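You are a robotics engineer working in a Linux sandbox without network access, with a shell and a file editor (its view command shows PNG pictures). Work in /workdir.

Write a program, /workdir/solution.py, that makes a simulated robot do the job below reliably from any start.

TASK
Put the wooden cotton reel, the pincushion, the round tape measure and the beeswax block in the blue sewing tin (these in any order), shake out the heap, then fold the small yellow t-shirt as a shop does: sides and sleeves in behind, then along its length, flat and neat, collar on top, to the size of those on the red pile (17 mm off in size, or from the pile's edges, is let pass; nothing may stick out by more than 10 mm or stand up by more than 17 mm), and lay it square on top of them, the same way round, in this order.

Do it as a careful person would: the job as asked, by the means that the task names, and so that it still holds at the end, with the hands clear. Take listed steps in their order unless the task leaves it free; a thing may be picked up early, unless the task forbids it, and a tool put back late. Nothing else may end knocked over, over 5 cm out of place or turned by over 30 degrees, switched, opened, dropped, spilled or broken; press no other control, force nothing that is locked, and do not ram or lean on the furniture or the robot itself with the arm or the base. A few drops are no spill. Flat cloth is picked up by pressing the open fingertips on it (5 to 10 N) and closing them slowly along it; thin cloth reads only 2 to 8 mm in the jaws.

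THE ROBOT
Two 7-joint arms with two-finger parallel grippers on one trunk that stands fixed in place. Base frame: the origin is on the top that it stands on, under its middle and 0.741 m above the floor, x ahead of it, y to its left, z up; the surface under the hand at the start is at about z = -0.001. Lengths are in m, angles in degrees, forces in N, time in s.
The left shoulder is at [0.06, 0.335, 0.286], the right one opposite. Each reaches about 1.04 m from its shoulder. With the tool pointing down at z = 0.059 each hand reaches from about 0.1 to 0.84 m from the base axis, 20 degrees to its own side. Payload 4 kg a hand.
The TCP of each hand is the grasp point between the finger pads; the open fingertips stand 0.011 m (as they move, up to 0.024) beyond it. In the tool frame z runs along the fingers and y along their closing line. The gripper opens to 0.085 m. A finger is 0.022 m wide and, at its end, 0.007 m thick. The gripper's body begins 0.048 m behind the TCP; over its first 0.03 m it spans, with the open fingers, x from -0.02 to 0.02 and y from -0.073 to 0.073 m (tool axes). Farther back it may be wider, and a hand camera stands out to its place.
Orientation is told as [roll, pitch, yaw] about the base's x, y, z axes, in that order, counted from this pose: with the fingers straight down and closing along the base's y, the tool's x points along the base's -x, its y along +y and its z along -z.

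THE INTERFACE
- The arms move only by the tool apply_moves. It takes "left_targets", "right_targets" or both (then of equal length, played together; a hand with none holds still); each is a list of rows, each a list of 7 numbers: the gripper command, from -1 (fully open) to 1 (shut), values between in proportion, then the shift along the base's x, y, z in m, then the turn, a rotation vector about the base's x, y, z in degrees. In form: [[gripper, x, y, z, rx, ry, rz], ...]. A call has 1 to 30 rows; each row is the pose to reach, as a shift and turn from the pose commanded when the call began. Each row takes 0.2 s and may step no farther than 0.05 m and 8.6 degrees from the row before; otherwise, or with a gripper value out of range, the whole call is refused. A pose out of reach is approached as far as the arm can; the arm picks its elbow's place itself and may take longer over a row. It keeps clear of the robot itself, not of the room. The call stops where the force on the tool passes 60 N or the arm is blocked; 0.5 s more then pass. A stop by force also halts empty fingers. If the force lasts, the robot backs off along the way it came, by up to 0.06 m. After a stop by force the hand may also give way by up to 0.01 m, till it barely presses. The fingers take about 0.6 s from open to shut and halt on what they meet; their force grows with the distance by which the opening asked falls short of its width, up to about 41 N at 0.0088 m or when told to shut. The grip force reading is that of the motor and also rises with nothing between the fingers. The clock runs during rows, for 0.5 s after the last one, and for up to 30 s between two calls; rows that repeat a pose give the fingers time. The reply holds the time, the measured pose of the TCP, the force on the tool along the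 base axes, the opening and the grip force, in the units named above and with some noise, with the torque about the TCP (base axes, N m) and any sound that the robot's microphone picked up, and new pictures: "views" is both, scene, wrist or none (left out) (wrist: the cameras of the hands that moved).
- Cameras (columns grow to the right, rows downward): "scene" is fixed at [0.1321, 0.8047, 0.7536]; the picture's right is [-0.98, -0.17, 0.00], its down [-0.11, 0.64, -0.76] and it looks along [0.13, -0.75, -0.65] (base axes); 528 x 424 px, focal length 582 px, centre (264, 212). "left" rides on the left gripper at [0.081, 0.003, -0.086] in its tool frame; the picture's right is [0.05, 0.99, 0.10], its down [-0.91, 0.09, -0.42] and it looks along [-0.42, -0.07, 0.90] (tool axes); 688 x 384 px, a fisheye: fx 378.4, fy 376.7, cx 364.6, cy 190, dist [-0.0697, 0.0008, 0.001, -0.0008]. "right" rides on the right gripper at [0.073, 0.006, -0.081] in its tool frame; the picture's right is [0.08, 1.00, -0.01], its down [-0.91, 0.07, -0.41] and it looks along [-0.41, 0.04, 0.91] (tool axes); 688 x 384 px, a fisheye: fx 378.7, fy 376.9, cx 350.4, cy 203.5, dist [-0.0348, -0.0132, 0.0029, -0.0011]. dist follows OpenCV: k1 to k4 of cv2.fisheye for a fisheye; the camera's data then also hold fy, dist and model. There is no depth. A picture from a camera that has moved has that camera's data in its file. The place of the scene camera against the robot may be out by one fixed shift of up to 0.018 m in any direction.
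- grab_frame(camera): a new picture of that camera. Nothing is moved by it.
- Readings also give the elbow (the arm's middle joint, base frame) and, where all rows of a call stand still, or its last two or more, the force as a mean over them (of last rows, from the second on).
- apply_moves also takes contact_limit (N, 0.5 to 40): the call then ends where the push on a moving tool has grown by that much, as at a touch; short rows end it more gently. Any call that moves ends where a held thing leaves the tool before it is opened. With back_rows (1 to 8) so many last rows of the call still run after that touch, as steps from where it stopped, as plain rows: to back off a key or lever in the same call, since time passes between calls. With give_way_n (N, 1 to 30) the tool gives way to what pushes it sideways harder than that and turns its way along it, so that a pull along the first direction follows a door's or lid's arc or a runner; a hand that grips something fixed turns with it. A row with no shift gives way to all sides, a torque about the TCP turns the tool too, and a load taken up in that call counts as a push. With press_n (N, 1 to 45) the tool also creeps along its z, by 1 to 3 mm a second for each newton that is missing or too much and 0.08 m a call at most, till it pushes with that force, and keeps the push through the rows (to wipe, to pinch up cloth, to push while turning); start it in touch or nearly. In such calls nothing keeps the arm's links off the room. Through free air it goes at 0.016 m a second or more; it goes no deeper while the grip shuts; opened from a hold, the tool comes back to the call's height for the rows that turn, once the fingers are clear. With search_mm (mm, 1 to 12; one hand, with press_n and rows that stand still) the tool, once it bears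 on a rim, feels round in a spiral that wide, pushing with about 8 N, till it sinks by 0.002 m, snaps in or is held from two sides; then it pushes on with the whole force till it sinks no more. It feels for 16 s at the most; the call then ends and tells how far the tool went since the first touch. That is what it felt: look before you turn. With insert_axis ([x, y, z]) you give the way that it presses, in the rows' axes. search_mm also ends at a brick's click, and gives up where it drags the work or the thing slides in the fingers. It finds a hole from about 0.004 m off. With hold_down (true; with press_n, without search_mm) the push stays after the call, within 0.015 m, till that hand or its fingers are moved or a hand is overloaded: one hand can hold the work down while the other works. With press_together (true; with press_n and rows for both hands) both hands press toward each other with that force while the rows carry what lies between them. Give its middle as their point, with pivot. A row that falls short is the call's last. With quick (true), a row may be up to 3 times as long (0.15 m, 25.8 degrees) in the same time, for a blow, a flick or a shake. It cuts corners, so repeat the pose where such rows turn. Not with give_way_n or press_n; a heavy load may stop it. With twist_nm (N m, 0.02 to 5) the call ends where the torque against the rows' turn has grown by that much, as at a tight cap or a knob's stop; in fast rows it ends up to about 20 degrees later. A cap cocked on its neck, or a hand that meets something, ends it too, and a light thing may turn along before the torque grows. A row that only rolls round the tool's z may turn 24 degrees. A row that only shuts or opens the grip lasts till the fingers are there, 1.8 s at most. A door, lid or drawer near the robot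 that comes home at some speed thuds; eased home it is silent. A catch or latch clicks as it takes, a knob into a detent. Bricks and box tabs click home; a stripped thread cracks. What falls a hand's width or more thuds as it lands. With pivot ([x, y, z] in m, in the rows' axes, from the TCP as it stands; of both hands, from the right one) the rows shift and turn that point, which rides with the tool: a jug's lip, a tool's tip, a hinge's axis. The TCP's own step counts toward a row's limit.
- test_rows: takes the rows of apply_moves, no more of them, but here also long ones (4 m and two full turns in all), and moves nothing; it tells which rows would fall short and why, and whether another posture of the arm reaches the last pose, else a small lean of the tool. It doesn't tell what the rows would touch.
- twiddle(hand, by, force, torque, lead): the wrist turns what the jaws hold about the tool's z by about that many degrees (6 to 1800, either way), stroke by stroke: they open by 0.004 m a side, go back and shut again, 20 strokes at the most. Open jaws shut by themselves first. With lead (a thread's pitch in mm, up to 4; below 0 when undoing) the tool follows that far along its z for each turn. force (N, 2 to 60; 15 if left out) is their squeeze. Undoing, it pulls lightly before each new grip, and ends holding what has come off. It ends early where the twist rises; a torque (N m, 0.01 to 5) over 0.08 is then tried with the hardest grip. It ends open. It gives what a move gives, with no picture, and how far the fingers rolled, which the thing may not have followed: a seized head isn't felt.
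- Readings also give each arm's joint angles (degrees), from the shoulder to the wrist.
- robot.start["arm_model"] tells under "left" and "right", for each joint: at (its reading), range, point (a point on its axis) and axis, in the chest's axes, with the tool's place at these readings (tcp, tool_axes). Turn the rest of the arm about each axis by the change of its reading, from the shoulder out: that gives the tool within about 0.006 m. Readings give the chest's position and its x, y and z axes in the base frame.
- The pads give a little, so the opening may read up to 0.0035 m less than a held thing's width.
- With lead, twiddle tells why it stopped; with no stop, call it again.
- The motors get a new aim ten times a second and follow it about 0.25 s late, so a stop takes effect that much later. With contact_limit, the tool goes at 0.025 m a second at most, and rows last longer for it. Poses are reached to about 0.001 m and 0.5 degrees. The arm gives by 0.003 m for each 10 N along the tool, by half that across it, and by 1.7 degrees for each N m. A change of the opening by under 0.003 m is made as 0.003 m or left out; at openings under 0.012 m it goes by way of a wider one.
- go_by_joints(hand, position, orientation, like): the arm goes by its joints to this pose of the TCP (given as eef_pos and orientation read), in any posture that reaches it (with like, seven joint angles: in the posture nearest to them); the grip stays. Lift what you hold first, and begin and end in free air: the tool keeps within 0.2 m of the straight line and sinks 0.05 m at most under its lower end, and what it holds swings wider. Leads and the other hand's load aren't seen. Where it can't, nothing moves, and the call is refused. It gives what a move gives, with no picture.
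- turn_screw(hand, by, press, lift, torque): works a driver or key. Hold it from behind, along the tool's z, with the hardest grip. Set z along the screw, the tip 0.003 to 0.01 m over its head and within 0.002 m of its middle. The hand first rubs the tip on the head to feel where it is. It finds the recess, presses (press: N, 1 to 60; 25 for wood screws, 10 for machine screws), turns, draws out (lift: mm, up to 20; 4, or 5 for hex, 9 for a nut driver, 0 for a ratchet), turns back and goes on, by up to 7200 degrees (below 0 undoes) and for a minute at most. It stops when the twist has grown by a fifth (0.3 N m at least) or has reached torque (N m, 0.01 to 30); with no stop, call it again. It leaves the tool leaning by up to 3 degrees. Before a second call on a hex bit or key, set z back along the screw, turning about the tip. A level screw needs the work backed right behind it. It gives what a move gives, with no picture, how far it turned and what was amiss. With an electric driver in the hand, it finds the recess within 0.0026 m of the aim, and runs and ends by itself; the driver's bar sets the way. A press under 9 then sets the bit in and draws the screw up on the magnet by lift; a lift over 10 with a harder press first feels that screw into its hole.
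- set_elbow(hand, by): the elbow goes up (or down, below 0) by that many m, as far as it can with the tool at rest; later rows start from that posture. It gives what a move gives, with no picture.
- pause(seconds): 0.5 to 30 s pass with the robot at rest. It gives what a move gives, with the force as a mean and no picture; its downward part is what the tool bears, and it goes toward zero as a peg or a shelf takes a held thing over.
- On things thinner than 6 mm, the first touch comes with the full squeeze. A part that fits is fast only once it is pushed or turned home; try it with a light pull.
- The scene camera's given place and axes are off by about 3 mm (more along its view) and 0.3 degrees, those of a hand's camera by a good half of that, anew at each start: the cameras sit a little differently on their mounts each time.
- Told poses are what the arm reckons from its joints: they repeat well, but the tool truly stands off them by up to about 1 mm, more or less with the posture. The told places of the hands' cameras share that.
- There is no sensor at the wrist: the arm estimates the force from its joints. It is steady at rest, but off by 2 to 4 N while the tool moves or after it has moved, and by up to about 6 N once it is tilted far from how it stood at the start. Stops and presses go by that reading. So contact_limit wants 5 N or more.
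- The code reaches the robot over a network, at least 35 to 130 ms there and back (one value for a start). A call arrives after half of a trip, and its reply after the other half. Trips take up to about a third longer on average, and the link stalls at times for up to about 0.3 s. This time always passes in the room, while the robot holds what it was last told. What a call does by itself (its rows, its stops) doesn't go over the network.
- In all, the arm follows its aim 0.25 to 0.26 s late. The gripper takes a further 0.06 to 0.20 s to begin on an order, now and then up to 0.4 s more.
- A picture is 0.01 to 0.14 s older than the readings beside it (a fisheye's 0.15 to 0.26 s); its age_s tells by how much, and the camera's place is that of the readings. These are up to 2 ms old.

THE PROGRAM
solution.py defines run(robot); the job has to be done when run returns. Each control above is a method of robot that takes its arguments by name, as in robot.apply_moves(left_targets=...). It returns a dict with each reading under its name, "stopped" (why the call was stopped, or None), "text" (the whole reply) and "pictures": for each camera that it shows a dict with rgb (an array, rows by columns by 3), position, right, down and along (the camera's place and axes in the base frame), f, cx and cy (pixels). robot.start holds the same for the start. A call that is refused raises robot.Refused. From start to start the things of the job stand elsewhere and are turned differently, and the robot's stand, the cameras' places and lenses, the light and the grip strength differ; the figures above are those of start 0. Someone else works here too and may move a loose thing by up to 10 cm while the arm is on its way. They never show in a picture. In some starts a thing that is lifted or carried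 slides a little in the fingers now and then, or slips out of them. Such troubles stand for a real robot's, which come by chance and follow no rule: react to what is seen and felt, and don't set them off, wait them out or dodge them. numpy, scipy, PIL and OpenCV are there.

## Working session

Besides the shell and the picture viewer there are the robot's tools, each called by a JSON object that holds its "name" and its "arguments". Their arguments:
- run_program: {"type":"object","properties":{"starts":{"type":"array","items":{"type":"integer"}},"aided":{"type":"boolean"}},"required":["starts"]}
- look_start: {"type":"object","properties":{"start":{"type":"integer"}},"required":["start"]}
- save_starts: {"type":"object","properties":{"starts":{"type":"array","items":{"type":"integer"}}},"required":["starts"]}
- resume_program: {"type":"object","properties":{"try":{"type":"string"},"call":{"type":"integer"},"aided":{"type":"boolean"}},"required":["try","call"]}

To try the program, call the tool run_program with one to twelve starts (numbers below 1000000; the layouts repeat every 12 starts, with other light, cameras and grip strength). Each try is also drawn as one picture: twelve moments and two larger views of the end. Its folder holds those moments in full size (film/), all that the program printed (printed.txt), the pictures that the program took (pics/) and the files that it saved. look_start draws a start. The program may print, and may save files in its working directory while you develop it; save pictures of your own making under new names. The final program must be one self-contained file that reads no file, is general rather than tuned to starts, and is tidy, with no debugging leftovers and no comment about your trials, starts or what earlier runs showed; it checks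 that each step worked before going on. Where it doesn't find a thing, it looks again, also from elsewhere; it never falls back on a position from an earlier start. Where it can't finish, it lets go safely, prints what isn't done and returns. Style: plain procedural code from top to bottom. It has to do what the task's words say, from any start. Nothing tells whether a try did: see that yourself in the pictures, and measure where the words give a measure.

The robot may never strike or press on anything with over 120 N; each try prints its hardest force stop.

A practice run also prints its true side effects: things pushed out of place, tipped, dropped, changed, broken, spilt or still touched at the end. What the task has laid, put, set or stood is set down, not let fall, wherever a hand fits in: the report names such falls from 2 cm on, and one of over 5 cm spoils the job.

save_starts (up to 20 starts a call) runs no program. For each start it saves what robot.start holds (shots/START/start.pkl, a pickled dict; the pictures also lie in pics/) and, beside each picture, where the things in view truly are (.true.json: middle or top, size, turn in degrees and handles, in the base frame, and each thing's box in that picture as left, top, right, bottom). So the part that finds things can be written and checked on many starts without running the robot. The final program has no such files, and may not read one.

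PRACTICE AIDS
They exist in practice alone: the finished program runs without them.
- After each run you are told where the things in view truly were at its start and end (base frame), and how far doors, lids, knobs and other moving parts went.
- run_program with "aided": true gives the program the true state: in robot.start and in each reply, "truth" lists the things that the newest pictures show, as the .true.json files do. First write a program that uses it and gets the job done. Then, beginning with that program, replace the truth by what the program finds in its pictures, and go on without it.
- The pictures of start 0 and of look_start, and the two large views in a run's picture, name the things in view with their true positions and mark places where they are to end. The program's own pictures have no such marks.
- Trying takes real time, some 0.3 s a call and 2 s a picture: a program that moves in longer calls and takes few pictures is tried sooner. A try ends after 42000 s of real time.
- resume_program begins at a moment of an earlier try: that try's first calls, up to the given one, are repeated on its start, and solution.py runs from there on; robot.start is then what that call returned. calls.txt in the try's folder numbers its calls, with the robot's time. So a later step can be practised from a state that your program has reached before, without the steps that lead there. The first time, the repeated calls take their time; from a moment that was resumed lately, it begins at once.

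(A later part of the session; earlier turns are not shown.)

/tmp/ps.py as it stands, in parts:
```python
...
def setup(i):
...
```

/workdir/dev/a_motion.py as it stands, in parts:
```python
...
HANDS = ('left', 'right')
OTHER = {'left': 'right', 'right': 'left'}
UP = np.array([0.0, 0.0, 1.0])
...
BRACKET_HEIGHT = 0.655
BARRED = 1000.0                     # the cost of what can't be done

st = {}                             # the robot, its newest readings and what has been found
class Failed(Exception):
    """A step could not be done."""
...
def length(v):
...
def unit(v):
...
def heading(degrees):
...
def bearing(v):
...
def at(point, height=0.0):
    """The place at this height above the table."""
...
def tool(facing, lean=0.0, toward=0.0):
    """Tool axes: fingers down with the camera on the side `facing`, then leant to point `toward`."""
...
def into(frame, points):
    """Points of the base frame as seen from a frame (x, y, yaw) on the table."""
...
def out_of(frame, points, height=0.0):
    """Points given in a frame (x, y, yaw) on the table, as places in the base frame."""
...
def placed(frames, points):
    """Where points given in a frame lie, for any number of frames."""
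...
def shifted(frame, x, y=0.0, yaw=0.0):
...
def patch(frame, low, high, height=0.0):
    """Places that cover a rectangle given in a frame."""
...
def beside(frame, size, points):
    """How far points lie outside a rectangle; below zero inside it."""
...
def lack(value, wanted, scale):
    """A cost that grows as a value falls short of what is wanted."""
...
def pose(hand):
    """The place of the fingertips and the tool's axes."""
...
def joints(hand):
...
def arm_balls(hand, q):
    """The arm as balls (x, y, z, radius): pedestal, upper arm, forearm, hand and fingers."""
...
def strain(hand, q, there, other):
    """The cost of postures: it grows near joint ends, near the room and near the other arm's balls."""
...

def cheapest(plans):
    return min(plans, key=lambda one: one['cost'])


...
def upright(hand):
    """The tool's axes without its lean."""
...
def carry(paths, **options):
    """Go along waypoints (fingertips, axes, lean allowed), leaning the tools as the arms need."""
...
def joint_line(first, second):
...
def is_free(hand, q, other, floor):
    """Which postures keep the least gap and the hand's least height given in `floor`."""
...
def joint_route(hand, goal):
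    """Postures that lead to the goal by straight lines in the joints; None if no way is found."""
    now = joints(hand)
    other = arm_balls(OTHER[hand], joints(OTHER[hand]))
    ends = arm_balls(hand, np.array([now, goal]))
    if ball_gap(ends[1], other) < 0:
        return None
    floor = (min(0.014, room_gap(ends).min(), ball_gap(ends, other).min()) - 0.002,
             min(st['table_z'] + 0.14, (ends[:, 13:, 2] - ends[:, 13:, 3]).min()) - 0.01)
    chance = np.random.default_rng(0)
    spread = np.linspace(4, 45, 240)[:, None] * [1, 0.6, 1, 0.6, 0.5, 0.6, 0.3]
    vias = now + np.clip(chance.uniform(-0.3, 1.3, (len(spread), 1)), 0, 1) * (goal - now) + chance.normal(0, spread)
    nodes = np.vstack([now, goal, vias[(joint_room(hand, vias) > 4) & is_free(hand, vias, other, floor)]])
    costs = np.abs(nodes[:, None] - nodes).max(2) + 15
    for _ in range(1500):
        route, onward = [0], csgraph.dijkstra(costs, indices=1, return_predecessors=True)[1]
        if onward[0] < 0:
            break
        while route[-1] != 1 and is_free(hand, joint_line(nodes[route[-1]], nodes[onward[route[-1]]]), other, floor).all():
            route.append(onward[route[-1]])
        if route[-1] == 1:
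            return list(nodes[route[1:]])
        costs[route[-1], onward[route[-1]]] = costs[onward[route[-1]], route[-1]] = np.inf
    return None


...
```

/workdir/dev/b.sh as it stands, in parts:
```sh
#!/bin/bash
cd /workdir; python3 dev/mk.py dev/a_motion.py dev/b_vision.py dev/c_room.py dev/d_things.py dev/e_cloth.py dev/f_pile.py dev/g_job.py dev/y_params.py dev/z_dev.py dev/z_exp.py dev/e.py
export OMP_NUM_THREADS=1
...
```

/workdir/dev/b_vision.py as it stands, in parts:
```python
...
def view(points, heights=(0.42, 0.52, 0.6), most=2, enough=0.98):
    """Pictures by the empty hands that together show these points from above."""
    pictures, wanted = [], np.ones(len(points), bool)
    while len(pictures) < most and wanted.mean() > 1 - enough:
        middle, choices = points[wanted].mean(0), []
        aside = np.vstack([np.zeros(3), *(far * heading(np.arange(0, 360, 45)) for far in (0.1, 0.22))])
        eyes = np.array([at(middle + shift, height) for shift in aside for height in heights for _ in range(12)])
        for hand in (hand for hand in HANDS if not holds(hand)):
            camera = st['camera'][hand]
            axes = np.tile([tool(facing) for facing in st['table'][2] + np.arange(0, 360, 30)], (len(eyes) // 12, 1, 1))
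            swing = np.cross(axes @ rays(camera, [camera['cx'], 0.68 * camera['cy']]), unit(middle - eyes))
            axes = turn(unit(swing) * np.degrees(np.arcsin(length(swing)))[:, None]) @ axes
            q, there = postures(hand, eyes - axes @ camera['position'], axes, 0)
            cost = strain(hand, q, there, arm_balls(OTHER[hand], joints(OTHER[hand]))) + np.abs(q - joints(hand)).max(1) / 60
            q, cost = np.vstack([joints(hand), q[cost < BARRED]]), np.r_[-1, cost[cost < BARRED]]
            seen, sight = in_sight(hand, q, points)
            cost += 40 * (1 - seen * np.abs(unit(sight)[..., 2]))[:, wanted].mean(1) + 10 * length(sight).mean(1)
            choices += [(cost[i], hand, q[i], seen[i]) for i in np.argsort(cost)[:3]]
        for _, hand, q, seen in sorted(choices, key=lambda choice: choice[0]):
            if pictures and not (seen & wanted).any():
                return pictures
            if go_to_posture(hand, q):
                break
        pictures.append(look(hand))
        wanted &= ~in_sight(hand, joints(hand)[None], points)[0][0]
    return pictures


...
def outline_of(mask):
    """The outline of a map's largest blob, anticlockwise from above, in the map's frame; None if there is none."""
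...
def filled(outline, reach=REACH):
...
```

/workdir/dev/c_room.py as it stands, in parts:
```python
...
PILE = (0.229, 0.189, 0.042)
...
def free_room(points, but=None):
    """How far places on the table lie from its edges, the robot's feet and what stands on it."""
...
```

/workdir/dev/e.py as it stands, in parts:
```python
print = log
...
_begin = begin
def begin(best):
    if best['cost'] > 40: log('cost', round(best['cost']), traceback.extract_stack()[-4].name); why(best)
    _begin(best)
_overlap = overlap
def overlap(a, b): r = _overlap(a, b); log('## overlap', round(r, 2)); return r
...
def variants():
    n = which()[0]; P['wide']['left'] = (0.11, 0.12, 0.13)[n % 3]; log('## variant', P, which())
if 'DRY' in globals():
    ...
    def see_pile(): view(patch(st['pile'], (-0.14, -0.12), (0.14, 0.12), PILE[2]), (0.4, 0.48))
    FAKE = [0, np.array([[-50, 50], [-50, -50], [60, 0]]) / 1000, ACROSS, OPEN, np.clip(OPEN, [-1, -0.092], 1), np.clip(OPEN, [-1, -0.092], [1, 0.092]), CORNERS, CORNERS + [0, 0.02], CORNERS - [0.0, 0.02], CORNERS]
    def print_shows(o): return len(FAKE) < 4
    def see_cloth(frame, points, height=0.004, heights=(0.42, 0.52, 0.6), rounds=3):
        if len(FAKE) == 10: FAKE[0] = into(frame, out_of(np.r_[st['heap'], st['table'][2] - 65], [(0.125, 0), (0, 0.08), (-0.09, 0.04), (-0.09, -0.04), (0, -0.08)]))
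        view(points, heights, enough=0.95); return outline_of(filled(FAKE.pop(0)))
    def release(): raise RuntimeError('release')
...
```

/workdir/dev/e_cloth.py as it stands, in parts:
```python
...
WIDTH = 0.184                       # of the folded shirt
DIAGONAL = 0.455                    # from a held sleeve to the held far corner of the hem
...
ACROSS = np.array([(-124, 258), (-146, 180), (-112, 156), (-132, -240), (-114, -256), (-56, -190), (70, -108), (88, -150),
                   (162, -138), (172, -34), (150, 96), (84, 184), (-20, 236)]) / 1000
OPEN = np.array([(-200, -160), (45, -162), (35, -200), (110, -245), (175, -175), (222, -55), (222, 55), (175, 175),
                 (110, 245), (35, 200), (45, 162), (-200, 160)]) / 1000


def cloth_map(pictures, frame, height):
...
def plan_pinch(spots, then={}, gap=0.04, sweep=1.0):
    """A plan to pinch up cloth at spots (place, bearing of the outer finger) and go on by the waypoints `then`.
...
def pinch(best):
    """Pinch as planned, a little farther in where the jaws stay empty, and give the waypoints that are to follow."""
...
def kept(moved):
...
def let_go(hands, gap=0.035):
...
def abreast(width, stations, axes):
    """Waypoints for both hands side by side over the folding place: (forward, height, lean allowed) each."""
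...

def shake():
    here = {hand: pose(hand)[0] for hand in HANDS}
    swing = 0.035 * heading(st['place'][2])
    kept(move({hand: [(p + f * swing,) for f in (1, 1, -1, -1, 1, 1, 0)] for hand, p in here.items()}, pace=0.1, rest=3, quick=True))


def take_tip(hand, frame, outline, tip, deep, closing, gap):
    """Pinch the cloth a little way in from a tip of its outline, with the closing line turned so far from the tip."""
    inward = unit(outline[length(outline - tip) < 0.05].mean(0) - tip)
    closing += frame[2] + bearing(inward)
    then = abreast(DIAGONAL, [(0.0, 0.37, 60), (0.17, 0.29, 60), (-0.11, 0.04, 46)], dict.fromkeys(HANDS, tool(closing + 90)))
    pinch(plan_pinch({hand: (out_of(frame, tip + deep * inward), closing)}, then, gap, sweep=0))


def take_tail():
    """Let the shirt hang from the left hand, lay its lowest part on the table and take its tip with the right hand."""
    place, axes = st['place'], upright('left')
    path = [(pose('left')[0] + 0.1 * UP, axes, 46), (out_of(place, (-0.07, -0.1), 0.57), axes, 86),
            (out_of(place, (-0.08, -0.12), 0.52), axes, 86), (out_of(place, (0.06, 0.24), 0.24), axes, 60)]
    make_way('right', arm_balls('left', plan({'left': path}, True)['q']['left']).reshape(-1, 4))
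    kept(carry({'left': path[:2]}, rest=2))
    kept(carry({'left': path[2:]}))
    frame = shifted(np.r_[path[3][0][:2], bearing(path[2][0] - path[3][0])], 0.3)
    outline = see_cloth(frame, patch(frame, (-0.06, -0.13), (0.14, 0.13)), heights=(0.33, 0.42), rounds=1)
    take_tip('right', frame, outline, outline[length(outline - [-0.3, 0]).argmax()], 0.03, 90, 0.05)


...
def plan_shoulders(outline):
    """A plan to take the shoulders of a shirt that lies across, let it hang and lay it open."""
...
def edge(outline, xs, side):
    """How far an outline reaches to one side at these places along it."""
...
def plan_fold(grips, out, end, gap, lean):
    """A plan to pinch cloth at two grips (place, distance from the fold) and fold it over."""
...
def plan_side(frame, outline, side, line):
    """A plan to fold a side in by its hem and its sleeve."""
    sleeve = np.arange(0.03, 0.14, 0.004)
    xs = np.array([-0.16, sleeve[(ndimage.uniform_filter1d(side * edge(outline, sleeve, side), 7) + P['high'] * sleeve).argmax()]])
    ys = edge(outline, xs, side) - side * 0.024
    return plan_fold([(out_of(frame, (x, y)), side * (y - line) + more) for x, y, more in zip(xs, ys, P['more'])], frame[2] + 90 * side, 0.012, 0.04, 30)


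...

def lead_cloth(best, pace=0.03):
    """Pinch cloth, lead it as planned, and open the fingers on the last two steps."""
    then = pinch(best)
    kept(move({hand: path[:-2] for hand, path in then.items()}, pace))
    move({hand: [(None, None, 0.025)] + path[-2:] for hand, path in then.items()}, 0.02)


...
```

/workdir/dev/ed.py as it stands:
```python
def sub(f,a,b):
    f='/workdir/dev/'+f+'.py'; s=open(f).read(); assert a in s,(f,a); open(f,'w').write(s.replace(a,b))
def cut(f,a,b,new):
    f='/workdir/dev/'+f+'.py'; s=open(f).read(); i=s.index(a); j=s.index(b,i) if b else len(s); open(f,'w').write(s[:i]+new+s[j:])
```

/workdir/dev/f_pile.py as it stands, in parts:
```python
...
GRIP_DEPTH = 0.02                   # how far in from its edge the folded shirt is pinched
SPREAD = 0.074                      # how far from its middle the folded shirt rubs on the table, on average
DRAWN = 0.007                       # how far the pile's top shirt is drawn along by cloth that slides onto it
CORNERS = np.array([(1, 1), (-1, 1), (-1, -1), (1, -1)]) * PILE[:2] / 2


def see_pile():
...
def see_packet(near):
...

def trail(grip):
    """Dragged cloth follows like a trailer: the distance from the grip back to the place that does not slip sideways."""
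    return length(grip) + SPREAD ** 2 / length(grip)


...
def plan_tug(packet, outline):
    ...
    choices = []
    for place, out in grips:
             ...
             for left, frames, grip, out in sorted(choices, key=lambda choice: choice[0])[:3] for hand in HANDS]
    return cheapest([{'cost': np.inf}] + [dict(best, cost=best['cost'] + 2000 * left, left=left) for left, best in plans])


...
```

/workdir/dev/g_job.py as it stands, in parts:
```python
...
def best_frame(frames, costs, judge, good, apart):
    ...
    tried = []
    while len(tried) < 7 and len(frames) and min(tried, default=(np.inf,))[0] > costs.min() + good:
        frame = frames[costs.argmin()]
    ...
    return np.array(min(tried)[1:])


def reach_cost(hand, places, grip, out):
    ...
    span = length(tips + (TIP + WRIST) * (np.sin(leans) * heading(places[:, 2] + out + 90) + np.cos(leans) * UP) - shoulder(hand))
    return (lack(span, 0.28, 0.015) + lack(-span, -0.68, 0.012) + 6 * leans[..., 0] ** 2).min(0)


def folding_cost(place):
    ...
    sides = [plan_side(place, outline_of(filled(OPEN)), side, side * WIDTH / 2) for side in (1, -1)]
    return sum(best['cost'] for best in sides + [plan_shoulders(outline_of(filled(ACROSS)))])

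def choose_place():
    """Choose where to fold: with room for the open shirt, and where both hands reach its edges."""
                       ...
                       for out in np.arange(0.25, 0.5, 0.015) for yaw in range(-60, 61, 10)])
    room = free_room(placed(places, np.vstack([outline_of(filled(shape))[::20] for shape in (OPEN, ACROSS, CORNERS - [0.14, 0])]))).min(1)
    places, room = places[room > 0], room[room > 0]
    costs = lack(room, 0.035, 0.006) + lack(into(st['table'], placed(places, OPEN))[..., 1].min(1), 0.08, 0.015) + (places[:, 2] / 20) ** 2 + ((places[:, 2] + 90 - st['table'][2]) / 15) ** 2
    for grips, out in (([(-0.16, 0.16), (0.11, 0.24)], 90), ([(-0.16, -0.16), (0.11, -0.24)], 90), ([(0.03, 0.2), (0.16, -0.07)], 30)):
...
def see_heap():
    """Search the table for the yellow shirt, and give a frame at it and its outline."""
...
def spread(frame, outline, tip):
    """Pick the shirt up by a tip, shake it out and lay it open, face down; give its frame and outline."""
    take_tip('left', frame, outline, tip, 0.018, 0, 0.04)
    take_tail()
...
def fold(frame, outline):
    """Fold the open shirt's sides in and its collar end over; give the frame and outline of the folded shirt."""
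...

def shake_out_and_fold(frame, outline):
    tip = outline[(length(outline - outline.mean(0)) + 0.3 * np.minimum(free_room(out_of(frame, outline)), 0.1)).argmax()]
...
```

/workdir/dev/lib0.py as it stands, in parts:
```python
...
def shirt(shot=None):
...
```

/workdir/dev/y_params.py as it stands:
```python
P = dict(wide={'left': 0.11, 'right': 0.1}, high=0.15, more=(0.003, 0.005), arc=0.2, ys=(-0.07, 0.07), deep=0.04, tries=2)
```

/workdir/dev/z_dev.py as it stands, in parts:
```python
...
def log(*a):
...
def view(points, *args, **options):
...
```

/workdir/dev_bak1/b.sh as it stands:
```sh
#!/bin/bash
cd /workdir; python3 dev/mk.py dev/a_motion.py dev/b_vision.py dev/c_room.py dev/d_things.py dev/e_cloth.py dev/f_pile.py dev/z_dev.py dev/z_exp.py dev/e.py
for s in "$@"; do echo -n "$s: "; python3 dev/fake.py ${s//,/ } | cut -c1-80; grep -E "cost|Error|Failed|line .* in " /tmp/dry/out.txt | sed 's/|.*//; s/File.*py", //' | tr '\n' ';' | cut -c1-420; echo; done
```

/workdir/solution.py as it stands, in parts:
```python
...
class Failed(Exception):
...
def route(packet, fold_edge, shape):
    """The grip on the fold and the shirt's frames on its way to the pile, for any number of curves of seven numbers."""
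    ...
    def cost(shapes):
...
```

View /workdir/pics/a.png

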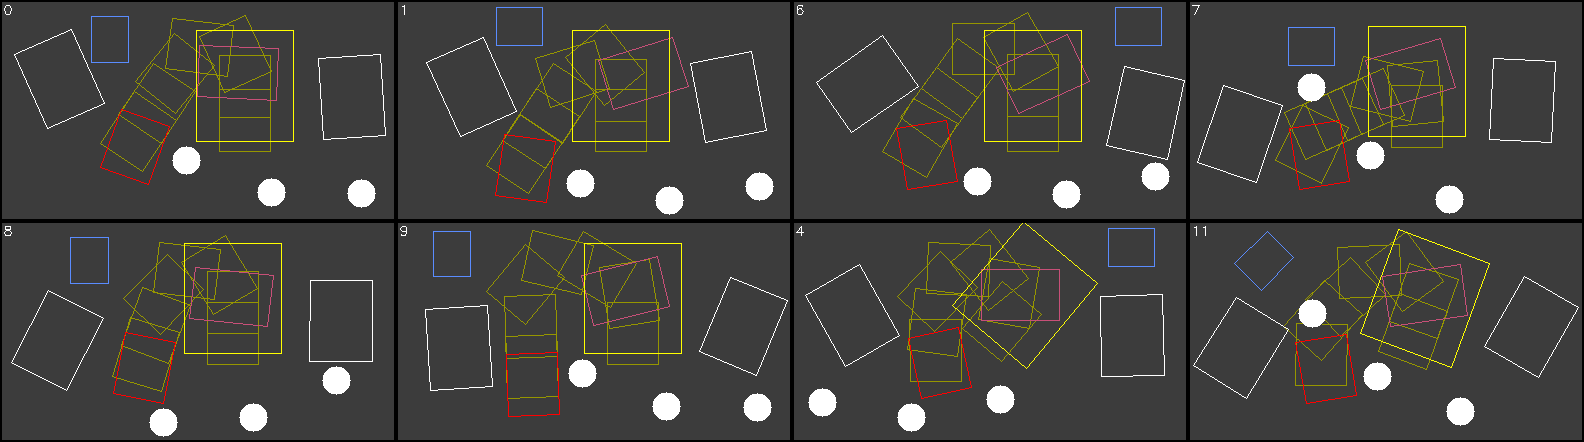

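```bash
cd /workdir/dev; python3 - <<'E'
exec(open('ed.py').read())
sub('a_motion','''def cheapest(plans):
    return min(plans, key=lambda one: one['cost'])
''','''def cheapest(plans, good=0):
    """The cheapest of some plans, or the first that is good enough."""
    best = {'cost': np.inf}
    for one in plans:
        best = min(best, one, key=lambda one: one['cost'])
        if best['cost'] < good:
            break
    return best
''')
sub('f_pile',"cheapest([{'cost': np.inf}] + [dict","cheapest([dict")
cut('e_cloth',"    ys = edge(outline, xs, side) - side * 0.024","def lead_cloth",'''    choices = [[(out_of(frame, (x, y)), side * (y - line) + more) for x, y, more in zip(xs, edge(outline, xs, side) - side * np.array(deep), P['more'])]
               for deep in ((0.024, 0.024), (0.024, 0.045), (0.04, 0.065))]
    return cheapest((plan_fold(grips, frame[2] + 90 * side, 0.012, 0.04, 30) for grips in choices), 60)


def plan_length(frame, outline):
    """A plan to fold the collar end over the hem end: by the shoulders, or by the neck where only one hand reaches."""
    middle, line = (edge(outline, 0.1, 1) + edge(outline, 0.1, -1)) / 2, outline[:, 0].max() - PILE[0] - 0.007
    choices = [[(out_of(frame, (x, y), 0.003), x - line) for x, y in zip(edge(outline[:, ::-1], middle + ys, 1) - P['deep'], middle + ys)]
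               for ys in (np.array(P['ys']), np.zeros(1))]
    return cheapest((plan_fold(grips, frame[2], 0.015, 0.05, 10) for grips in choices), BARRED)


''')
sub('g_job',"""    costs = lack(room, 0.035, 0.006) + lack(into""","""    costs = lack(room, 0.035, 0.006) + lack(free_room(placed(places, OPEN[[3, 8]])).min(1), 0.085, 0.012)
    costs += lack(into""")
cut('g_job',"def shake_out_and_fold","def job",'''def sleeve_tip(frame, outline):
    """The tip to start again by: the sleeve that brings the shirt face down if it can be told, else the right end."""
    outline, face_up = into(st['place'], out_of(frame, outline)), print_shows(outline)
    aim = outline[outline[:, 1].argmin()]
    for shape, cuffs in ((ACROSS, (0, 8)), (ACROSS * [1, -1], (8, 0)), (OPEN, (8, 3))):
        if overlap(outline, shape) > 0.78:
            aim = shape[cuffs[1] if face_up else cuffs[0]]
    return into(frame, out_of(st['place'], outline[length(outline - 1.2 * aim).argmin()]))


def shake_out_and_fold(frame, outline):
    tip = outline[(length(outline - outline.mean(0)) + 0.3 * np.minimum(free_room(out_of(frame, outline)), 0.1)).argmax()]
    for _ in range(P['tries']):
        try:
            return fold(*spread(frame, outline, tip))
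        except Failed as trouble:
            print('Starting again with the shirt:', trouble)
            release()
            frame, outline = see_heap()
            tip = sleeve_tip(frame, outline)
    raise Failed('the shirt could not be folded')


''')
cut('e_cloth',"def take_tip","def take_tail",'''def plan_tip(hand, frame, outline, tip, deep, closing, gap):
    """A plan to pinch the cloth a little way in from a tip of its outline, with the closing line turned so far from the tip."""
    inward = unit(outline[length(outline - tip) < 0.05].mean(0) - tip)
    closing += frame[2] + bearing(inward)
    then = abreast(DIAGONAL, [(0.0, 0.37, 60), (0.17, 0.29, 60), (-0.11, 0.04, 46)], dict.fromkeys(HANDS, tool(closing + 90)))
    return plan_pinch({hand: (out_of(frame, tip + deep * inward), closing)}, then, gap, sweep=0)


def take_tip(frame, outline, tip):
    """Take a tip with the left hand; the right hand first draws it nearer where it is out of reach."""
    best = plan_tip('left', frame, outline, tip, 0.018, 0, 0.04)
    if best['cost'] >= BARRED:
        pinch(plan_tip('right', frame, outline, tip, 0.018, 0, 0.04))
        goal = out_of(st['place'], (-0.03, 0.08))
        frame = np.r_[goal[:2], bearing(goal - pose('right')[0])]
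        carry({'right': [(pose('right')[0] + 0.04 * UP, upright('right'), 35), (goal + 0.02 * UP, upright('right'), 35)]})
        let_go(['right'])
        outline = see_cloth(frame, patch(frame, (-0.2, -0.1), (0.08, 0.1)), rounds=1)
        tip = outline[length(outline - [0.05, 0]).argmin()]
        best = cheapest((plan_tip('left', frame, outline, tip, 0.018, closing, 0.04) for closing in (0, 45, -45, 90)), BARRED)
    pinch(best)


''')
sub('e_cloth',"""    take_tip('right', frame, outline, outline[length(outline - [-0.3, 0]).argmax()], 0.03, 90, 0.05)
""","""    tip = outline[length(outline - [-0.3, 0]).argmax()]
    pinch(cheapest((plan_tip('right', frame, outline, tip, 0.03, closing, 0.05) for closing in (90, 55, 125)), BARRED))
""")
sub('g_job',"take_tip('left', frame, outline, tip, 0.018, 0, 0.04)","take_tip(frame, outline, tip)")
sub('e',"        view(points, heights, enough=0.95); return","        if rounds == 1 and heights[0] > 0.4: view(points, heights); return outline_of(filled(np.array([(0.018, 0), (-0.2, 0.08), (-0.2, -0.08)])))\n        view(points, heights, enough=0.95); return")
sub('e',"(0.11, 0.12, 0.13)[n % 3];","(0.11, 0.12, 0.13)[n % 3]; P['ys'] = (0,) if n in (1, 6, 8) else P['ys'];")
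sub('y_params',"tries=2","tries=1")
E
time ./b.sh 0 1 2 3 4 5 6 7 8 9 10 11
```

```text
0:  t 290.4 cost 50 lay_on_pile;

1:  t 326.4 cost 47 lay_on_pile;

2:  t 367.6 
3:  t 322.6 
4:  t 87.5 Starting again with the shirt: the left arm does not reach; shake_out_and_fold; g; spread; lay_across; shake; move; check_rows;Failed: the left arm does not reach; run; main; job; shake_out_and_fold; release;RuntimeError: release;

5:  t 334.6 
6:  t 294.2 
7:  t 298.0 cost 3047 lay_on_pile; run; main; job; lay_on_pile; lead_cloth; pinch; begin; begin;Failed: the arms do not reach;

8:  t 202.3 cost 2027 fold;Starting again with the shirt: the arms do not reach; shake_out_and_fold; fold; lead_cloth; pinch; begin; begin;Failed: the arms do not reach; run; main; job; shake_out_and_fold; release;RuntimeError: release;

9:  t 376.4 cost 46 lay_on_pile;

10:  t 307.8 
11:  t 253.4 cost 3150 lay_on_pile; run; main; job; lay_on_pile; lead_cloth; pinch; begin; begin;Failed: the arms do not reach;

real	2m14.073s
user	4m6.502s
sys	0m9.881s
```

```bash
cd /workdir; for n in 8 7 11; do grep -E "^why|choose" /tmp/dry$n/out.txt | awk '$4>100 || /choose/' | cut -c1-150; done; grep -B5 "^Starting" /tmp/dry4/out.txt | cut -c1-250
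```

```text
## choose_place call 8 (array([0.61 , 0.265]), np.float64(0.0))
why r1/16 s 1002 room 0.054 other 0.423 joint 7 miss 0.063 [  35   80   -7   17   28  109 -137] [ 0.664 -0.068  0.053]
why r2/16 s 1011 room -0.003 other 0.475 joint 14 miss 0.000 [  27   77  -12   24   23   91 -137] [ 0.664 -0.068  0.003]
## choose_place call 12 (array([0.625, 0.265]), np.float64(0.0))
why r14/26 s 1009 room 0.001 other 0.003 joint 53 miss 0.000 [ 90  46 -18  92  28  40 -61] [-0.015  0.209  0.029]
why r15/26 s 1008 room 0.001 other 0.004 joint 63 miss 0.000 [ 89  52 -23  78  22  54 -54] [-0.05   0.227  0.029]
why r16/26 s 1008 room 0.001 other 0.031 joint 59 miss 0.000 [ 93  55 -23  71  22  58 -56] [-0.085  0.245  0.029]
## choose_place call 12 (array([0.595, 0.265]), np.float64(-20.0))
why r19/31 s 1029 room 0.090 other -0.024 joint 50 miss 0.000 [ 52  72 -49  60  13  56  -9] [0.094 0.335 0.029]
why r20/31 s 1043 room 0.076 other -0.034 joint 45 miss 0.000 [ 69  47 -23 100  24   4 -27] [0.056 0.325 0.059]
why r21/31 s 1030 room -0.012 other -0.025 joint 60 miss 0.000 [106  44   6  85  24  37 -35] [0.019 0.31  0.09 ]
## see_cloth call 35 
[36] go_by 0s t 80.8 +4.0 | r [ 0.347 -0.438  0.135] lean 0 gap 0.024 F [0.0, 0.0, 0.0] q [-21, 12, 0, 124, 0, 43, -121]
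[37] apply 0s t 82.1 +1.3 | r [ 0.347 -0.438  0.013] lean 0 gap 0.05 F [0.0, 0.0, 0.0] q [-21, 31, 0, 132, 0, 17, -121]
[38] apply 0s t 84.8 +2.7 | r [ 0.347 -0.438  0.013] lean 0 gap 0.003 F [0.0, 0.0, 0.0] q [-21, 31, 0, 132, 0, 17, -121]
[39] apply 0s t 87.5 +2.7 | l [ 0.55  -0.216  0.364] lean 25 gap 0.003 F [0.0, 0.0, 0.0] q [51, 44, 1, 32, 5, 80, 16] | r [ 0.316 -0.606  0.364] lean 0 gap 0.003 F [0.0, 0.0, 0.0] q [-40, 8, 8, 83, -1, 89, -94]
Starting again with the shirt: the left arm does not reach
```

```bash
cd /workdir/dev; python3 - <<'E'
exec(open('ed.py').read())
cut('f_pile',"def trail(",None,'''def fold_grip(outline):
    return np.array([np.median(edge(outline[:, ::-1], np.linspace(-0.06, 0.06, 7), -1)) + GRIP_DEPTH, 0])


def pulled(frames, grip, way, far):
    """Where the folded shirt slides when a grip is drawn so far, all the time in the same way as seen from the shirt."""
    pull, swing = heading(way)[..., :2], grip[..., ::-1] * [-1, 1]
    spin = (pull * swing).sum(-1) / SPREAD ** 2
    far = far / length(pull + spin[..., None] * swing)
    angle = np.degrees(spin * far)
    return frames + (far * np.sinc(angle / 360))[..., None] * heading(frames[..., 2] + way + angle / 2) + angle[..., None] * UP


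def routes(packet, grip, goal):
    """The frames along many routes on which the shirt, drawn by its fold, follows like a trailer to the goal.

    Each is made of a straight, a bend, a straight, a bend and a straight; a radius above zero bends to the left.
    """
    radii = np.outer((1, -1), (0.07, 0.095, 0.125, 0.17, 0.25)).ravel()
    lead, first, second, last = np.transpose([*itertools.product(np.arange(0, 0.25, 0.04), radii, radii, (0, 0.03, 0.08, 0.15, 0.22, 0.3))])
    axle, yaw = SPREAD ** 2 / length(grip), packet[2] + 180
    between = out_of(goal, np.c_[axle + last, -second]) - out_of(packet, np.c_[axle - lead, -first])
    slant = np.arcsin(np.clip((second - first) / length(between), -1, 1))
    across = bearing(between) - np.degrees(slant)
    bends = [np.abs(radius) * np.radians(np.sign(radius) * angle % 360) for radius, angle in ((first, across - yaw), (second, goal[2] + 180 - across))]
    legs = [(lead, np.inf), (bends[0], first), (length(between) * np.cos(slant), np.inf), (bends[1], second), (last, np.inf)]
    left, place = np.linspace(0, sum(long for long, _ in legs), 40), out_of(packet, (axle, 0))
    for long, radius in legs:
        part = np.clip(left, 0, long)
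        angle = np.degrees(part / radius)
        left, place, yaw = left - long, place + (part * np.sinc(angle / 360))[..., None] * heading(yaw + angle / 2), yaw + angle
    return np.dstack([(place + axle * heading(yaw))[..., :2], yaw - 180])[:, np.abs(slant) < 1.5]


def best_route(packet, grip):
    """The frames along a short, smooth route to the pile with room round it; where room is short, it ends askew."""
    def ending(tug):
        goal = pulled(shifted(st['pile'], -DRAWN), grip + [0, 0.07 * np.sign(tug)], 180, -abs(tug))
        frames = routes(packet, grip, goal)
        swept = placed(frames[1:], RIM)
        steps, turns = length(np.diff(frames[..., :2], axis=0)), np.radians(np.diff(frames[..., 2], axis=0))
        near = np.clip(1 - beside(st['pile'], PILE, swept).min(2) / 0.06, 0.0, 2.5)
        room = free_room(swept, but='pile').min(2)
        crowded = lack(room, 0.025, 0.002) + lack(room, 0.005, 0.0005)
        costs = (steps * (10 + 20 * near + crowded) + turns ** 2 / steps * (0.1 + 3 * near + (turns / steps / 12) ** 4)).sum(0)
        return {'cost': costs.min() + 200 * abs(tug), 'frames': frames[:, costs.argmin()]}

    return cheapest(map(ending, (0, 0.08, -0.08, 0.14, -0.14, 0.2, -0.2)), 120)['frames']


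def plan_drag(hand, frames, grip, out, heights):
    """A plan to pinch the folded shirt at a grip, lead it through frames at these heights and lay its edge out."""
    places, outs = placed(frames, grip[None])[:, 0], frames[:, 2] + out
    path = [(at(place, height), tool(angle + 90), 58) for place, height, angle in zip(places, heights, outs)]
    end, axes, _ = path.pop()
    path += [(end + far * heading(outs[-1]) + up * UP, axes, 35) for far, up in ((0, 0), (0.035, 0.012), (0.035, 0.1))]
    return plan_pinch({hand: (at(places[0], 0.004), outs[0])}, {hand: path[1:]}, 2 * GRIP_DEPTH)


def plan_transfer(grip, frames):
    """A plan to drag the folded shirt low along a route, lifting its fold only over the pile's edge."""
    places = placed(frames, grip[None])[:, 0]
    run = np.cumsum(length(np.diff(places, axis=0, prepend=places[:1])))
    fold = beside(st['pile'], PILE, placed(frames, grip + np.outer((-0.08, 0, 0.08), (0, 1))))
    first, rim = (run[off > -0.005][-1] for off in (fold.min(1), fold[:, 1]))
    nodes = np.linspace(0, run[-1], 2 + int(run[-1] / 0.04))
    heights = np.interp(nodes, [first - 0.12, first - 0.035, min(rim + 0.015, run[-1] - 0.08), run[-1] - 0.05, run[-1]],
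                        [0.035, 0.1, 0.1, PILE[2] + 0.025, PILE[2] + 0.008])
    frames = np.column_stack([np.interp(nodes, run, column) for column in frames.T])
    return cheapest(plan_drag(hand, frames, grip, 180, heights) for hand in HANDS)


def miss(frames):
    """How far the corners of a folded shirt in these frames lie from those of the pile."""
    return np.abs(into(st['pile'], placed(frames, CORNERS)) - CORNERS).max((-1, -2))


def plan_tug(packet, outline):
    """A plan for the pull at an edge that, alone or with one more, brings the shirt nearest to lying square on the pile."""
    spots = [(edge(outline[:, ::-1], y, -1) + GRIP_DEPTH, y, 180) for y in np.linspace(-0.07, 0.07, 5)]
    spots += [(x, edge(outline, x, side) - side * GRIP_DEPTH, 90 * side) for x in np.linspace(-0.08, 0.04, 4) for side in (1, -1)]
    x, y, out, askew, far = np.transpose([(*spot, askew, far) for spot in spots for askew in range(-50, 51, 25) for far in np.geomspace(0.008, 0.2, 13)])
    grips = np.c_[x, y]
    once, effort = pulled(packet, grips, out + askew, far), far * (0.05 + (askew / 120) ** 2)
    costs = effort + np.minimum(miss(once), 0.003 + (miss(pulled(once[:, None], grips, out + askew, far)) + 1.5 * effort).min(1))
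    costs += np.maximum(-free_room(placed(once, RIM), but='pile').min(1), 0)

    def plans():
        for i in np.argsort(costs)[:12]:
            steps = np.linspace(0, far[i] + P['over'], 3 + int(far[i] / 0.04))
            heights = PILE[2] + np.where(steps < steps[-1], 0.018, 0.008)
            for hand in HANDS:
                yield plan_drag(hand, pulled(packet, grips[i], out[i] + askew[i], steps), grips[i], out[i], heights)

    return cheapest(plans(), 60)


def lay_on_pile(packet, outline):
    see_pile()
    frames = best_route(packet, fold_grip(outline))
    lead_cloth(plan_transfer(fold_grip(outline), frames), 0.025)
    packet = frames[-1]
    st['pile'][:] -= DRAWN * heading(packet[2])
    for _ in range(5):
        packet, outline = see_packet(packet)
        if miss(packet) < 0.008:
            break
        lead_cloth(plan_tug(packet, outline), 0.025)
''')
sub('f_pile',"* PILE[:2] / 2\n","* PILE[:2] / 2\nRIM = np.linspace(CORNERS, np.roll(CORNERS, 1, 0), 5, endpoint=False).reshape(-1, 2)\n")
sub('y_params',"tries=1","tries=1, over=0.007")
cut('e_cloth',"def shake():","def plan_tip",'''def shake():
    swing = 0.035 * heading(st['place'][2])
    paths = {hand: [(pose(hand)[0] + f * swing, upright(hand), 60) for f in (1, 1, -1, -1, 1, 1, 0)] for hand in HANDS}
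    kept(carry(paths, pace=0.1, rest=3, quick=True))


''')
sub('g_job',"sides + [plan_shoulders(outline_of(filled(ACROSS)))])","sides + [plan_shoulders(outline_of(filled(ACROSS))), plan_length(place, outline_of(filled(STRIP)))])")
sub('e_cloth',"(-200, 160)]) / 1000\n","(-200, 160)]) / 1000\nSTRIP = np.clip(OPEN, [-1, -WIDTH / 2], [1, WIDTH / 2])\n")
E
cd /workdir; OMP_NUM_THREADS=1 python3 /tmp/pl.py 7 11 8 4 && echo ok
```

```text
7 [0.61  0.295] 0 tin 3 drag ['right'] 4 0.0 room 0.01 [24.  5.  5.]
11 [0.595 0.265] -20 tin 12 drag ['right'] 2 0.0 room 0.01 [6. 7. 8.]
8 [0.61  0.265] 0 tin 7 drag ['right'] 10 0.0 room 0.01 [7. 2. 2.]
4 [0.61 0.28] -30 tin 1 drag ['right'] 5 0.0 room 0.016 [58.  2.  2.]
ok
```

View /workdir/pics/a.png

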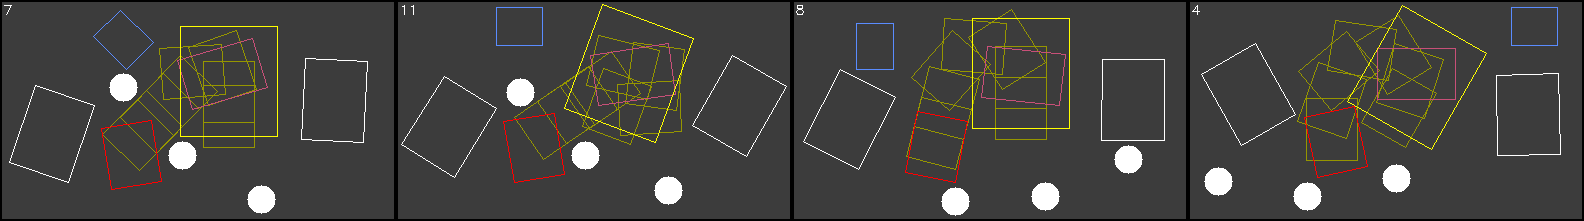

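```bash
cd /workdir/dev; python3 - <<'E'
exec(open('ed.py').read())
sub('e',"CORNERS, CORNERS + [0, 0.02], CORNERS - [0.0, 0.02], CORNERS]","CORNERS, CORNERS + [0, 0.012], 1, 1]")
sub('e',"        if rounds == 1 and","        if len(FAKE) < 3: FAKE[0] = into(frame, out_of(st['pile'], CORNERS)); FAKE.append(1)\n        if rounds == 1 and")
sub('e',"(1, 6, 8)","(1, 6, 2)")
sub('f_pile',"""                yield plan_drag(hand, pulled(packet, grips[i], out[i] + askew[i], steps), grips[i], out[i], heights)
""","""                yield plan_drag(hand, frames, grips[i], out[i], heights)
""")
sub('f_pile',"""            heights = PILE[2] + np.where(""","""            frames = pulled(packet, grips[i], out[i] + askew[i], steps)
            heights = PILE[2] + np.where(""")
sub('f_pile',"    return plan_pinch({hand: (at(places[0], 0.004), outs[0])}, {hand: path[1:]}, 2 * GRIP_DEPTH)","    return dict(plan_pinch({hand: (at(places[0], 0.004), outs[0])}, {hand: path[1:]}, 2 * GRIP_DEPTH), end=frames[-1])")
cut('f_pile',"    frames = best_route(packet, fold_grip",None,'''    best = plan_transfer(fold_grip(outline), best_route(packet, fold_grip(outline)))
    st['pile'][:] -= DRAWN * heading(best['end'][2])
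    for _ in range(6):
        lead_cloth(best, 0.025)
        packet, outline = see_packet(best['end'])
        if miss(packet) < 0.008:
            break
        best = plan_tug(packet, outline)
''')
sub('f_pile',"    places, outs = placed(frames, grip[None])[:, 0], frames[:, 2] + out\n","    places, outs = placed(frames, grip[None])[:, 0], frames[:, 2] + out\n")
E
time ./b.sh 0 1 2 3 4 5 6 7 8 9 10 11
```

```text
0:  t 275.2 
1:  t 299.0 
2:  t 345.4 
3:  t 303.2 
4:  t 139.0 cost 2020 fold;Starting again with the shirt: the arms do not reach; shake_out_and_fold; fold; lead_cloth; pinch; begin; begin;Failed: the arms do not reach; run; main; job; shake_out_and_fold; release;RuntimeError: release;

5:  t 315.4 
6:  t 279.0 
7:  t 71.7 Starting again with the shirt: the arms find no way; shake_out_and_fold; g; spread; take_tip; pinch; begin; begin;Failed: the arms find no way; run; main; job; shake_out_and_fold; release;RuntimeError: release;

8:  t 313.0 
9:  t 357.2 cost 44 lay_on_pile;

10:  t 292.4 
11:  t 358.0 
real	3m4.817s
user	5m29.699s
sys	0m13.276s
```

```bash
cd /workdir; grep -E "^why|choose" /tmp/dry4/out.txt | awk '$4>100 || /choose/' | cut -c1-150;  grep -B9 "^Starting" /tmp/dry7/out.txt | grep -v snap | cut -c1-150; cat > /tmp/a.py <<'E'
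__name__='x'; exec(open('/tmp/ps.py').read())
setup(4); _f=folding_cost
def folding_cost(p):
    c=costs((4,p)); print(into(st['table'],p),p[2]-st['table'][2]+90,np.round(c)); return sum(c)
choose_place()
E
OMP_NUM_THREADS=1 python3 /tmp/a.py;  OMP_NUM_THREADS=1 python3 /tmp/ps.py 4
```

```text
## choose_place call 10 (array([0.61, 0.28]), np.float64(-30.0))
why l1/11 s 1013 room 0.113 other 0.027 joint -6 miss 0.079 [ 76  85   0  -4  -5 102 -45] [ 0.224 -0.448  0.044]
why l2/11 s 1001 room 0.087 other 0.029 joint 11 miss 0.102 [ 76  78   0  21  -5  87 -43] [ 0.224 -0.448 -0.006]
[21] apply 0s t 48.8 +0.9 | r [ 0.34  -0.028  0.016] lean 0 gap 0.003 F [0.0, 0.0, 0.0] q [47, 37, 0, 113, 0, 30, -85]
[22] apply 0s t 54.7 +5.9 | r [0.187 0.354 0.034] lean 0 gap 0.003 F [0.0, 0.0, 0.0] q [78, 68, -5, 35, 5, 76, -87]
[23] apply 0s t 55.6 +0.9 | r [0.187 0.354 0.005] lean 0 gap 0.003 F [0.0, 0.0, 0.0] q [78, 70, -5, 37, 5, 73, -87]
[24] apply 0s t 56.5 +0.9 | r [0.187 0.354 0.005] lean 0 gap 0.024 F [0.0, 0.0, 0.0] q [78, 70, -5, 37, 5, 73, -87]
[25] apply 0s t 58.0 +1.5 | r [0.187 0.354 0.145] lean 16 gap 0.024 F [0.0, 0.0, 0.0] q [68, 57, -13, 43, -4, 75, -80]
[26] go_by 0s t 62.0 +4.0 | r [0.262 0.313 0.319] lean 20 gap 0.024 F [0.0, 0.0, 0.0] q [66, 40, 0, 47, -14, 79, -61]
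## move_tin call 27 [ 0.196  0.439 84.   ]
[28] go_by 0s t 66.0 +4.0 | r [ 0.45  -0.105  0.294] lean 0 gap 0.024 F [0.0, 0.0, 0.0] q [30, 20, 0, 81, 0, 80, -61]
Starting again with the shirt: the arms find no way
[0.61 0.28] -30.0 [  10. 2020.   10.    5.]
[0.64 0.25] -20.0 [   8. 3037.    7.   20.]
[0.61 0.25] -30.0 [1013. 3027.   15.    5.]
[0.58  0.325] -40.0 [1018. 2053.    5.    5.]
[0.595 0.295] -40.0 [1018. 3052.    8.    3.]
[0.595 0.31 ] -30.0 [   8. 2068.    7.    6.]
[0.595 0.34 ] -30.0 [   8. 2056.    8.    9.]
L 4 48 cands 174 s
   [0.66 0.29] -45 base [  0.42  -0.36 -46.  ] room 0.009 [11. 16. 10.  1.]
   [0.66  0.265] -30 base [  0.45  -0.36 -31.  ] room 0.009 [ 8. 44.  8.  4.]
   [0.63  0.315] -60 base [  0.4   -0.39 -61.  ] room 0.02 [1028.    3.   11.    1.]
   [0.63 0.29] -60 base [  0.42  -0.39 -61.  ] room 0.024 [1038.    2.   15.    1.]
   [0.63 0.34] -60 base [  0.37  -0.39 -61.  ] room 0.011 [1020.   16.    3.    1.]
   [0.66  0.265] -45 base [  0.45  -0.36 -46.  ] room 0.015 [1013.    2.   19.    1.]
   [0.63  0.265] -30 base [  0.45  -0.39 -31.  ] room 0.012 [  10. 2029.    9.    4.]
   [0.57 0.29] -15 base [  0.42  -0.45 -16.  ] room 0.019 [   8. 3039.    8.    7.]
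   [0.6  0.29] -60 base [  0.42  -0.42 -61.  ] room 0.024 [2050.    3.   15.    5.]
```

```bash
cd /workdir/dev; python3 - <<'E'
exec(open('ed.py').read())
sub('g_job',"lack(-span, -0.68, 0.012) + 6","lack(-span, -0.68, 0.012) + lack(-span, -0.715, 0.001) + 6")
sub('g_job',"for shape in (OPEN, ACROSS, CORNERS - [0.14, 0])]))).min(1)\n","for shape in (OPEN, ACROSS)]))).min(1)\n    room = np.minimum(room, free_room(placed(places, RIM - [0.13, 0]), but='pile').min(1))\n")
E
cd /workdir; OMP_NUM_THREADS=1 python3 /tmp/a.py; grep "| l " /tmp/dry7/out.txt | cut -c1-150
```

```text
[0.625 0.295] -40.0 [1014. 2062.   10.    4.]
[0.625 0.28 ] -30.0 [   8. 2023.    9.    4.]
[0.595 0.31 ] -40.0 [1014. 2055.    6.    4.]
[0.625 0.34 ] -50.0 [1028. 2032.    4.    2.]
[0.655 0.265] -30.0 [ 8. 45.  8.  3.]
[0.595 0.28 ] -40.0 [1023. 2074.   11.    3.]
[0.67 0.28] -40.0 [ 9.  9. 11.  1.]
[1] go_by 0s t 4.0 +4.0 | l [0.316 0.358 0.311] lean 7 gap 0.085 F [0.0, 0.0, 0.0] q [-15, -2, -15, 104, 5, 83, 151]
[2] go_by 0s t 8.0 +4.0 | l [0.236 0.478 0.294] lean 0 gap 0.085 F [0.0, 0.0, 0.0] q [-40, -10, 0, 114, 0, 77, 150]
[15] go_by 0s t 37.7 +4.0 cpu 5.3 | l [0.09  0.574 0.244] lean 11 gap 0.085 F [0.0, 0.0, 0.0] q [-83, -1, 12, 117, -9, 71, 154]
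[16] go_by 0s t 41.7 +4.0 | l [-0.094  0.753  0.164] lean 0 gap 0.085 F [0.0, 0.0, 0.0] q [-110, 26, 0, 96, 0, 58, 150]
```

```bash
cd /workdir/dev; python3 - <<'E'
exec(open('ed.py').read())
sub('a_motion',"    nodes = np.vstack([now, goal, vias[","    vias[:2] = [[q[0], -18, 0, 120, 0, 78, q[6]] for q in (now, goal)]     # drawn in close to the pedestal\n    nodes = np.vstack([now, goal, vias[")
sub('g_job',"while len(tried) < 7 and len(frames) and min(tried, default=(np.inf,))[0] > costs.min() + good:","while len(tried) < 20 and len(frames) and min(tried, default=(np.inf,))[0] > costs.min() + good + 5 * len(tried):")
E
time ./b.sh 4 7 11 0
```

```text
4:  t 355.7 cost 45 fold;

7:  t 319.0  run; main; job; lay_on_pile; lead_cloth; pinch; begin; begin;Failed: the arms find no way;

11:  t 293.5  run; main; job; lay_on_pile; lead_cloth; pinch; begin; begin;Failed: the arms find no way;

0:  t 275.2 
real	1m27.522s
user	2m39.593s
sys	0m5.651s
```

```bash
cd /workdir; for n in 7 11; do grep -E "^\[|^##" /tmp/dry$n/out.txt | grep -v snap | tail -n 13 | cut -c1-150 | sed 's/F .*q/q/'; done; python3 - <<'E'
exec(open('/workdir/dev/ed.py').read())
sub('e',"    _begin(best)\n","""    try: _begin(best)
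    except Failed: log('goal', {h: (q[0], best['path'][h][0][0]) for h, q in best['q'].items()}, [joints(h) for h in HANDS]); raise
""")
E
dev/b.sh 7 11; grep ^goal /tmp/dry{7,11}/out.txt
```

```text
[102] go_by 0s t 281.3 +4.0 | r [ 0.024 -0.156  0.287] lean 0 gap 0.025 q [101, -18, 0, 120, 0, 78, 25]
[103] go_by 0s t 285.3 +4.0 | r [-0.32  -0.384  0.308] lean 28 gap 0.025 q [150, 31, -39, 75, -3, 98, 58]
[104] go_by 0s t 289.3 +4.0 | r [-0.223  0.108  0.314] lean 17 gap 0.025 q [131, 39, 0, 46, 14, 105, 60]
## see_pile call 105 [-0.117  0.147 48.164]
## best_route call 105 None
[106] go_by 0s t 293.3 +4.0 cpu 5.7 | l [0.037 0.056 0.193] lean 37 gap 0.025 q [5, 15, -55, 131, -31, 52, 27]
[107] go_by 0s t 297.3 +4.0 | l [0.023 0.448 0.161] lean 26 gap 0.025 q [-80, 5, -6, 136, 14, 63, 1]
[108] go_by 0s t 301.3 +4.0 | l [0.06  0.61  0.164] lean 0 gap 0.025 q [-90, 6, 0, 125, 0, 49, 19]
[109] go_by 0s t 305.3 +4.0 cpu 8.8 | r [-0.358 -0.285  0.405] lean 39 gap 0.025 q [121, 23, -39, 74, -24, 94, 21]
[110] go_by 0s t 309.3 +4.0 | r [ 0.022 -0.157  0.287] lean 0 gap 0.025 q [102, -18, 0, 120, 0, 78, 24]
[111] go_by 0s t 313.3 +4.0 | r [0.237 0.079 0.372] lean 27 gap 0.025 q [89, 25, 9, 64, 21, 101, 50]
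[112] go_by 0s t 317.3 +4.0 | r [-0.089  0.183  0.381] lean 7 gap 0.025 q [102, 31, 0, 46, -7, 101, 24]
[114] apply 0s t 319.0 +1.7 | r [-0.009  0.243  0.371] lean 7 gap 0.025 q [93, 41, 1, 30, -8, 109, 33]
## see_cloth call 97 
## overlap 1.0
## see_packet call 97 (array([  0.194,   0.007, 193.5  ]), array([-0.114, -0.094]), array([0.114, 0.094]), np.float64(0.544))
[98] go_by 0s t 267.8 +4.0 | r [ 0.117 -0.026  0.434] lean 11 gap 0.025 q [65, -7, -17, 86, 4, 92, -137]
[99] go_by 0s t 271.8 +4.0 | r [-0.055  0.165  0.365] lean 1 gap 0.025 q [103, 27, 0, 56, 0, 96, -160]
[101] go_by 0s t 275.8 +4.0 cpu 3.3 | r [ 0.261 -0.193  0.445] lean 14 gap 0.025 q [126, -26, 65, 82, 10, 111, -122]
[102] go_by 0s t 279.8 +4.0 | r [-0.2   -0.163  0.773] lean 49 gap 0.025 q [170, -9, 7, 31, 14, 109, -55]
[103] go_by 0s t 283.8 +4.0 | r [-0.263 -0.042  0.365] lean 25 gap 0.025 q [153, 26, 0, 63, 21, 105, -52]
## see_pile call 104 [-0.082  0.174 43.249]
## best_route call 104 None
[105] go_by 0s t 287.8 +4.0 cpu 7.1 | l [0.34  0.33  0.164] lean 0 gap 0.025 q [0, 6, 0, 125, 0, 49, -146]
[106] go_by 0s t 291.8 +4.0 cpu 7.9 | r [-0.178  0.018  0.38 ] lean 28 gap 0.025 q [145, 5, 0, 91, 27, 77, -20]
[108] apply 0s t 293.5 +1.7 | r [-0.252 -0.037  0.34 ] lean 28 gap 0.025 q [154, 11, -5, 90, 29, 78, -35]
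7:  t 319.0  run; main; job; lay_on_pile; lead_cloth; pinch; begin; begin;Failed: the arms find no way;

11:  t 293.5  run; main; job; lay_on_pile; lead_cloth; pinch; begin; begin;Failed: the arms find no way;

/tmp/dry7/out.txt:goal {'right': (array([56.386, 28.436,  0.   , 97.251,  0.005, 54.31 , 72.613]), array([0.311, 0.05 , 0.139]))} [array([-90.289,   5.92 ,   0.   , 125.255,  -0.007,  48.822,  18.73 ]), array([131.032,  39.495,   0.   ,  46.497,  13.654, 105.15 ,  60.338])]
/tmp/dry11/out.txt:goal {'right': (array([ 55.852,  26.453,   0.   , 100.693,  -0.004,  52.85 ,  47.653]), array([0.305, 0.033, 0.139]))} [array([  -0.278,    5.888,    0.   ,  125.235,    0.   ,   48.892, -146.428]), array([153.426,  25.843,   0.   ,  63.36 ,  20.673, 104.6  , -51.661])]
```

```bash
cd /workdir/dev; python3 - <<'E'
exec(open('ed.py').read())
cut('a_motion',"    vias[:2] =","    nodes = np.vstack([now","    vias[:100:4, 1:6] = DRAWN_IN + chance.normal(0, spread[:100:4, 1:6])\n")
sub('a_motion',"BARRED = 1000.0 ","DRAWN_IN = (-18, 0, 120, 0, 78)     # joints 2 to 6 with the hand close to the pedestal\nBARRED = 1000.0 ")
sub('a_motion',"""        costs[route[-1], onward[route[-1]]] = costs[onward[route[-1]], route[-1]] = np.inf
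""","""        blocked = [route[-1], onward[route[-1]]]
        costs[blocked] += 4
        costs[blocked, blocked[::-1]] = np.inf
""")
sub('b_vision',"""            choices += [(cost[i], hand, q[i], seen[i]) for i in np.argsort(cost)[:3]]
""","""            for i in np.argsort(cost)[:24]:
                direct = is_free(hand, joint_line(joints(hand), q[i]), other, (0, 0)).all()
                choices.append((cost[i] - 6 * direct, hand, q[i], seen[i]))
""")
sub('b_vision',"cost = strain(hand, q, there, arm_balls(OTHER[hand], joints(OTHER[hand]))) +","cost = strain(hand, q, there, other) +")
sub('b_vision',"            camera = st['camera'][hand]\n            axes = np.tile","            camera, other = st['camera'][hand], arm_balls(OTHER[hand], joints(OTHER[hand]))\n            axes = np.tile")
E
time ./b.sh 7 11 0 1 2 3 4 5 6 8 9 10
```

```text
7:  t 422.4 
11:  t 368.6 
0:  t 275.2 
1:  t 299.0 
2:  t 329.4 
3:  t 303.2 
4:  t 343.7 cost 45 fold;

5:  t 311.4 
6:  t 279.0 
8:  t 301.0 
9:  t 329.2 cost 44 lay_on_pile;

10:  t 292.4 
real	2m30.442s
user	4m38.572s
sys	0m12.636s
```

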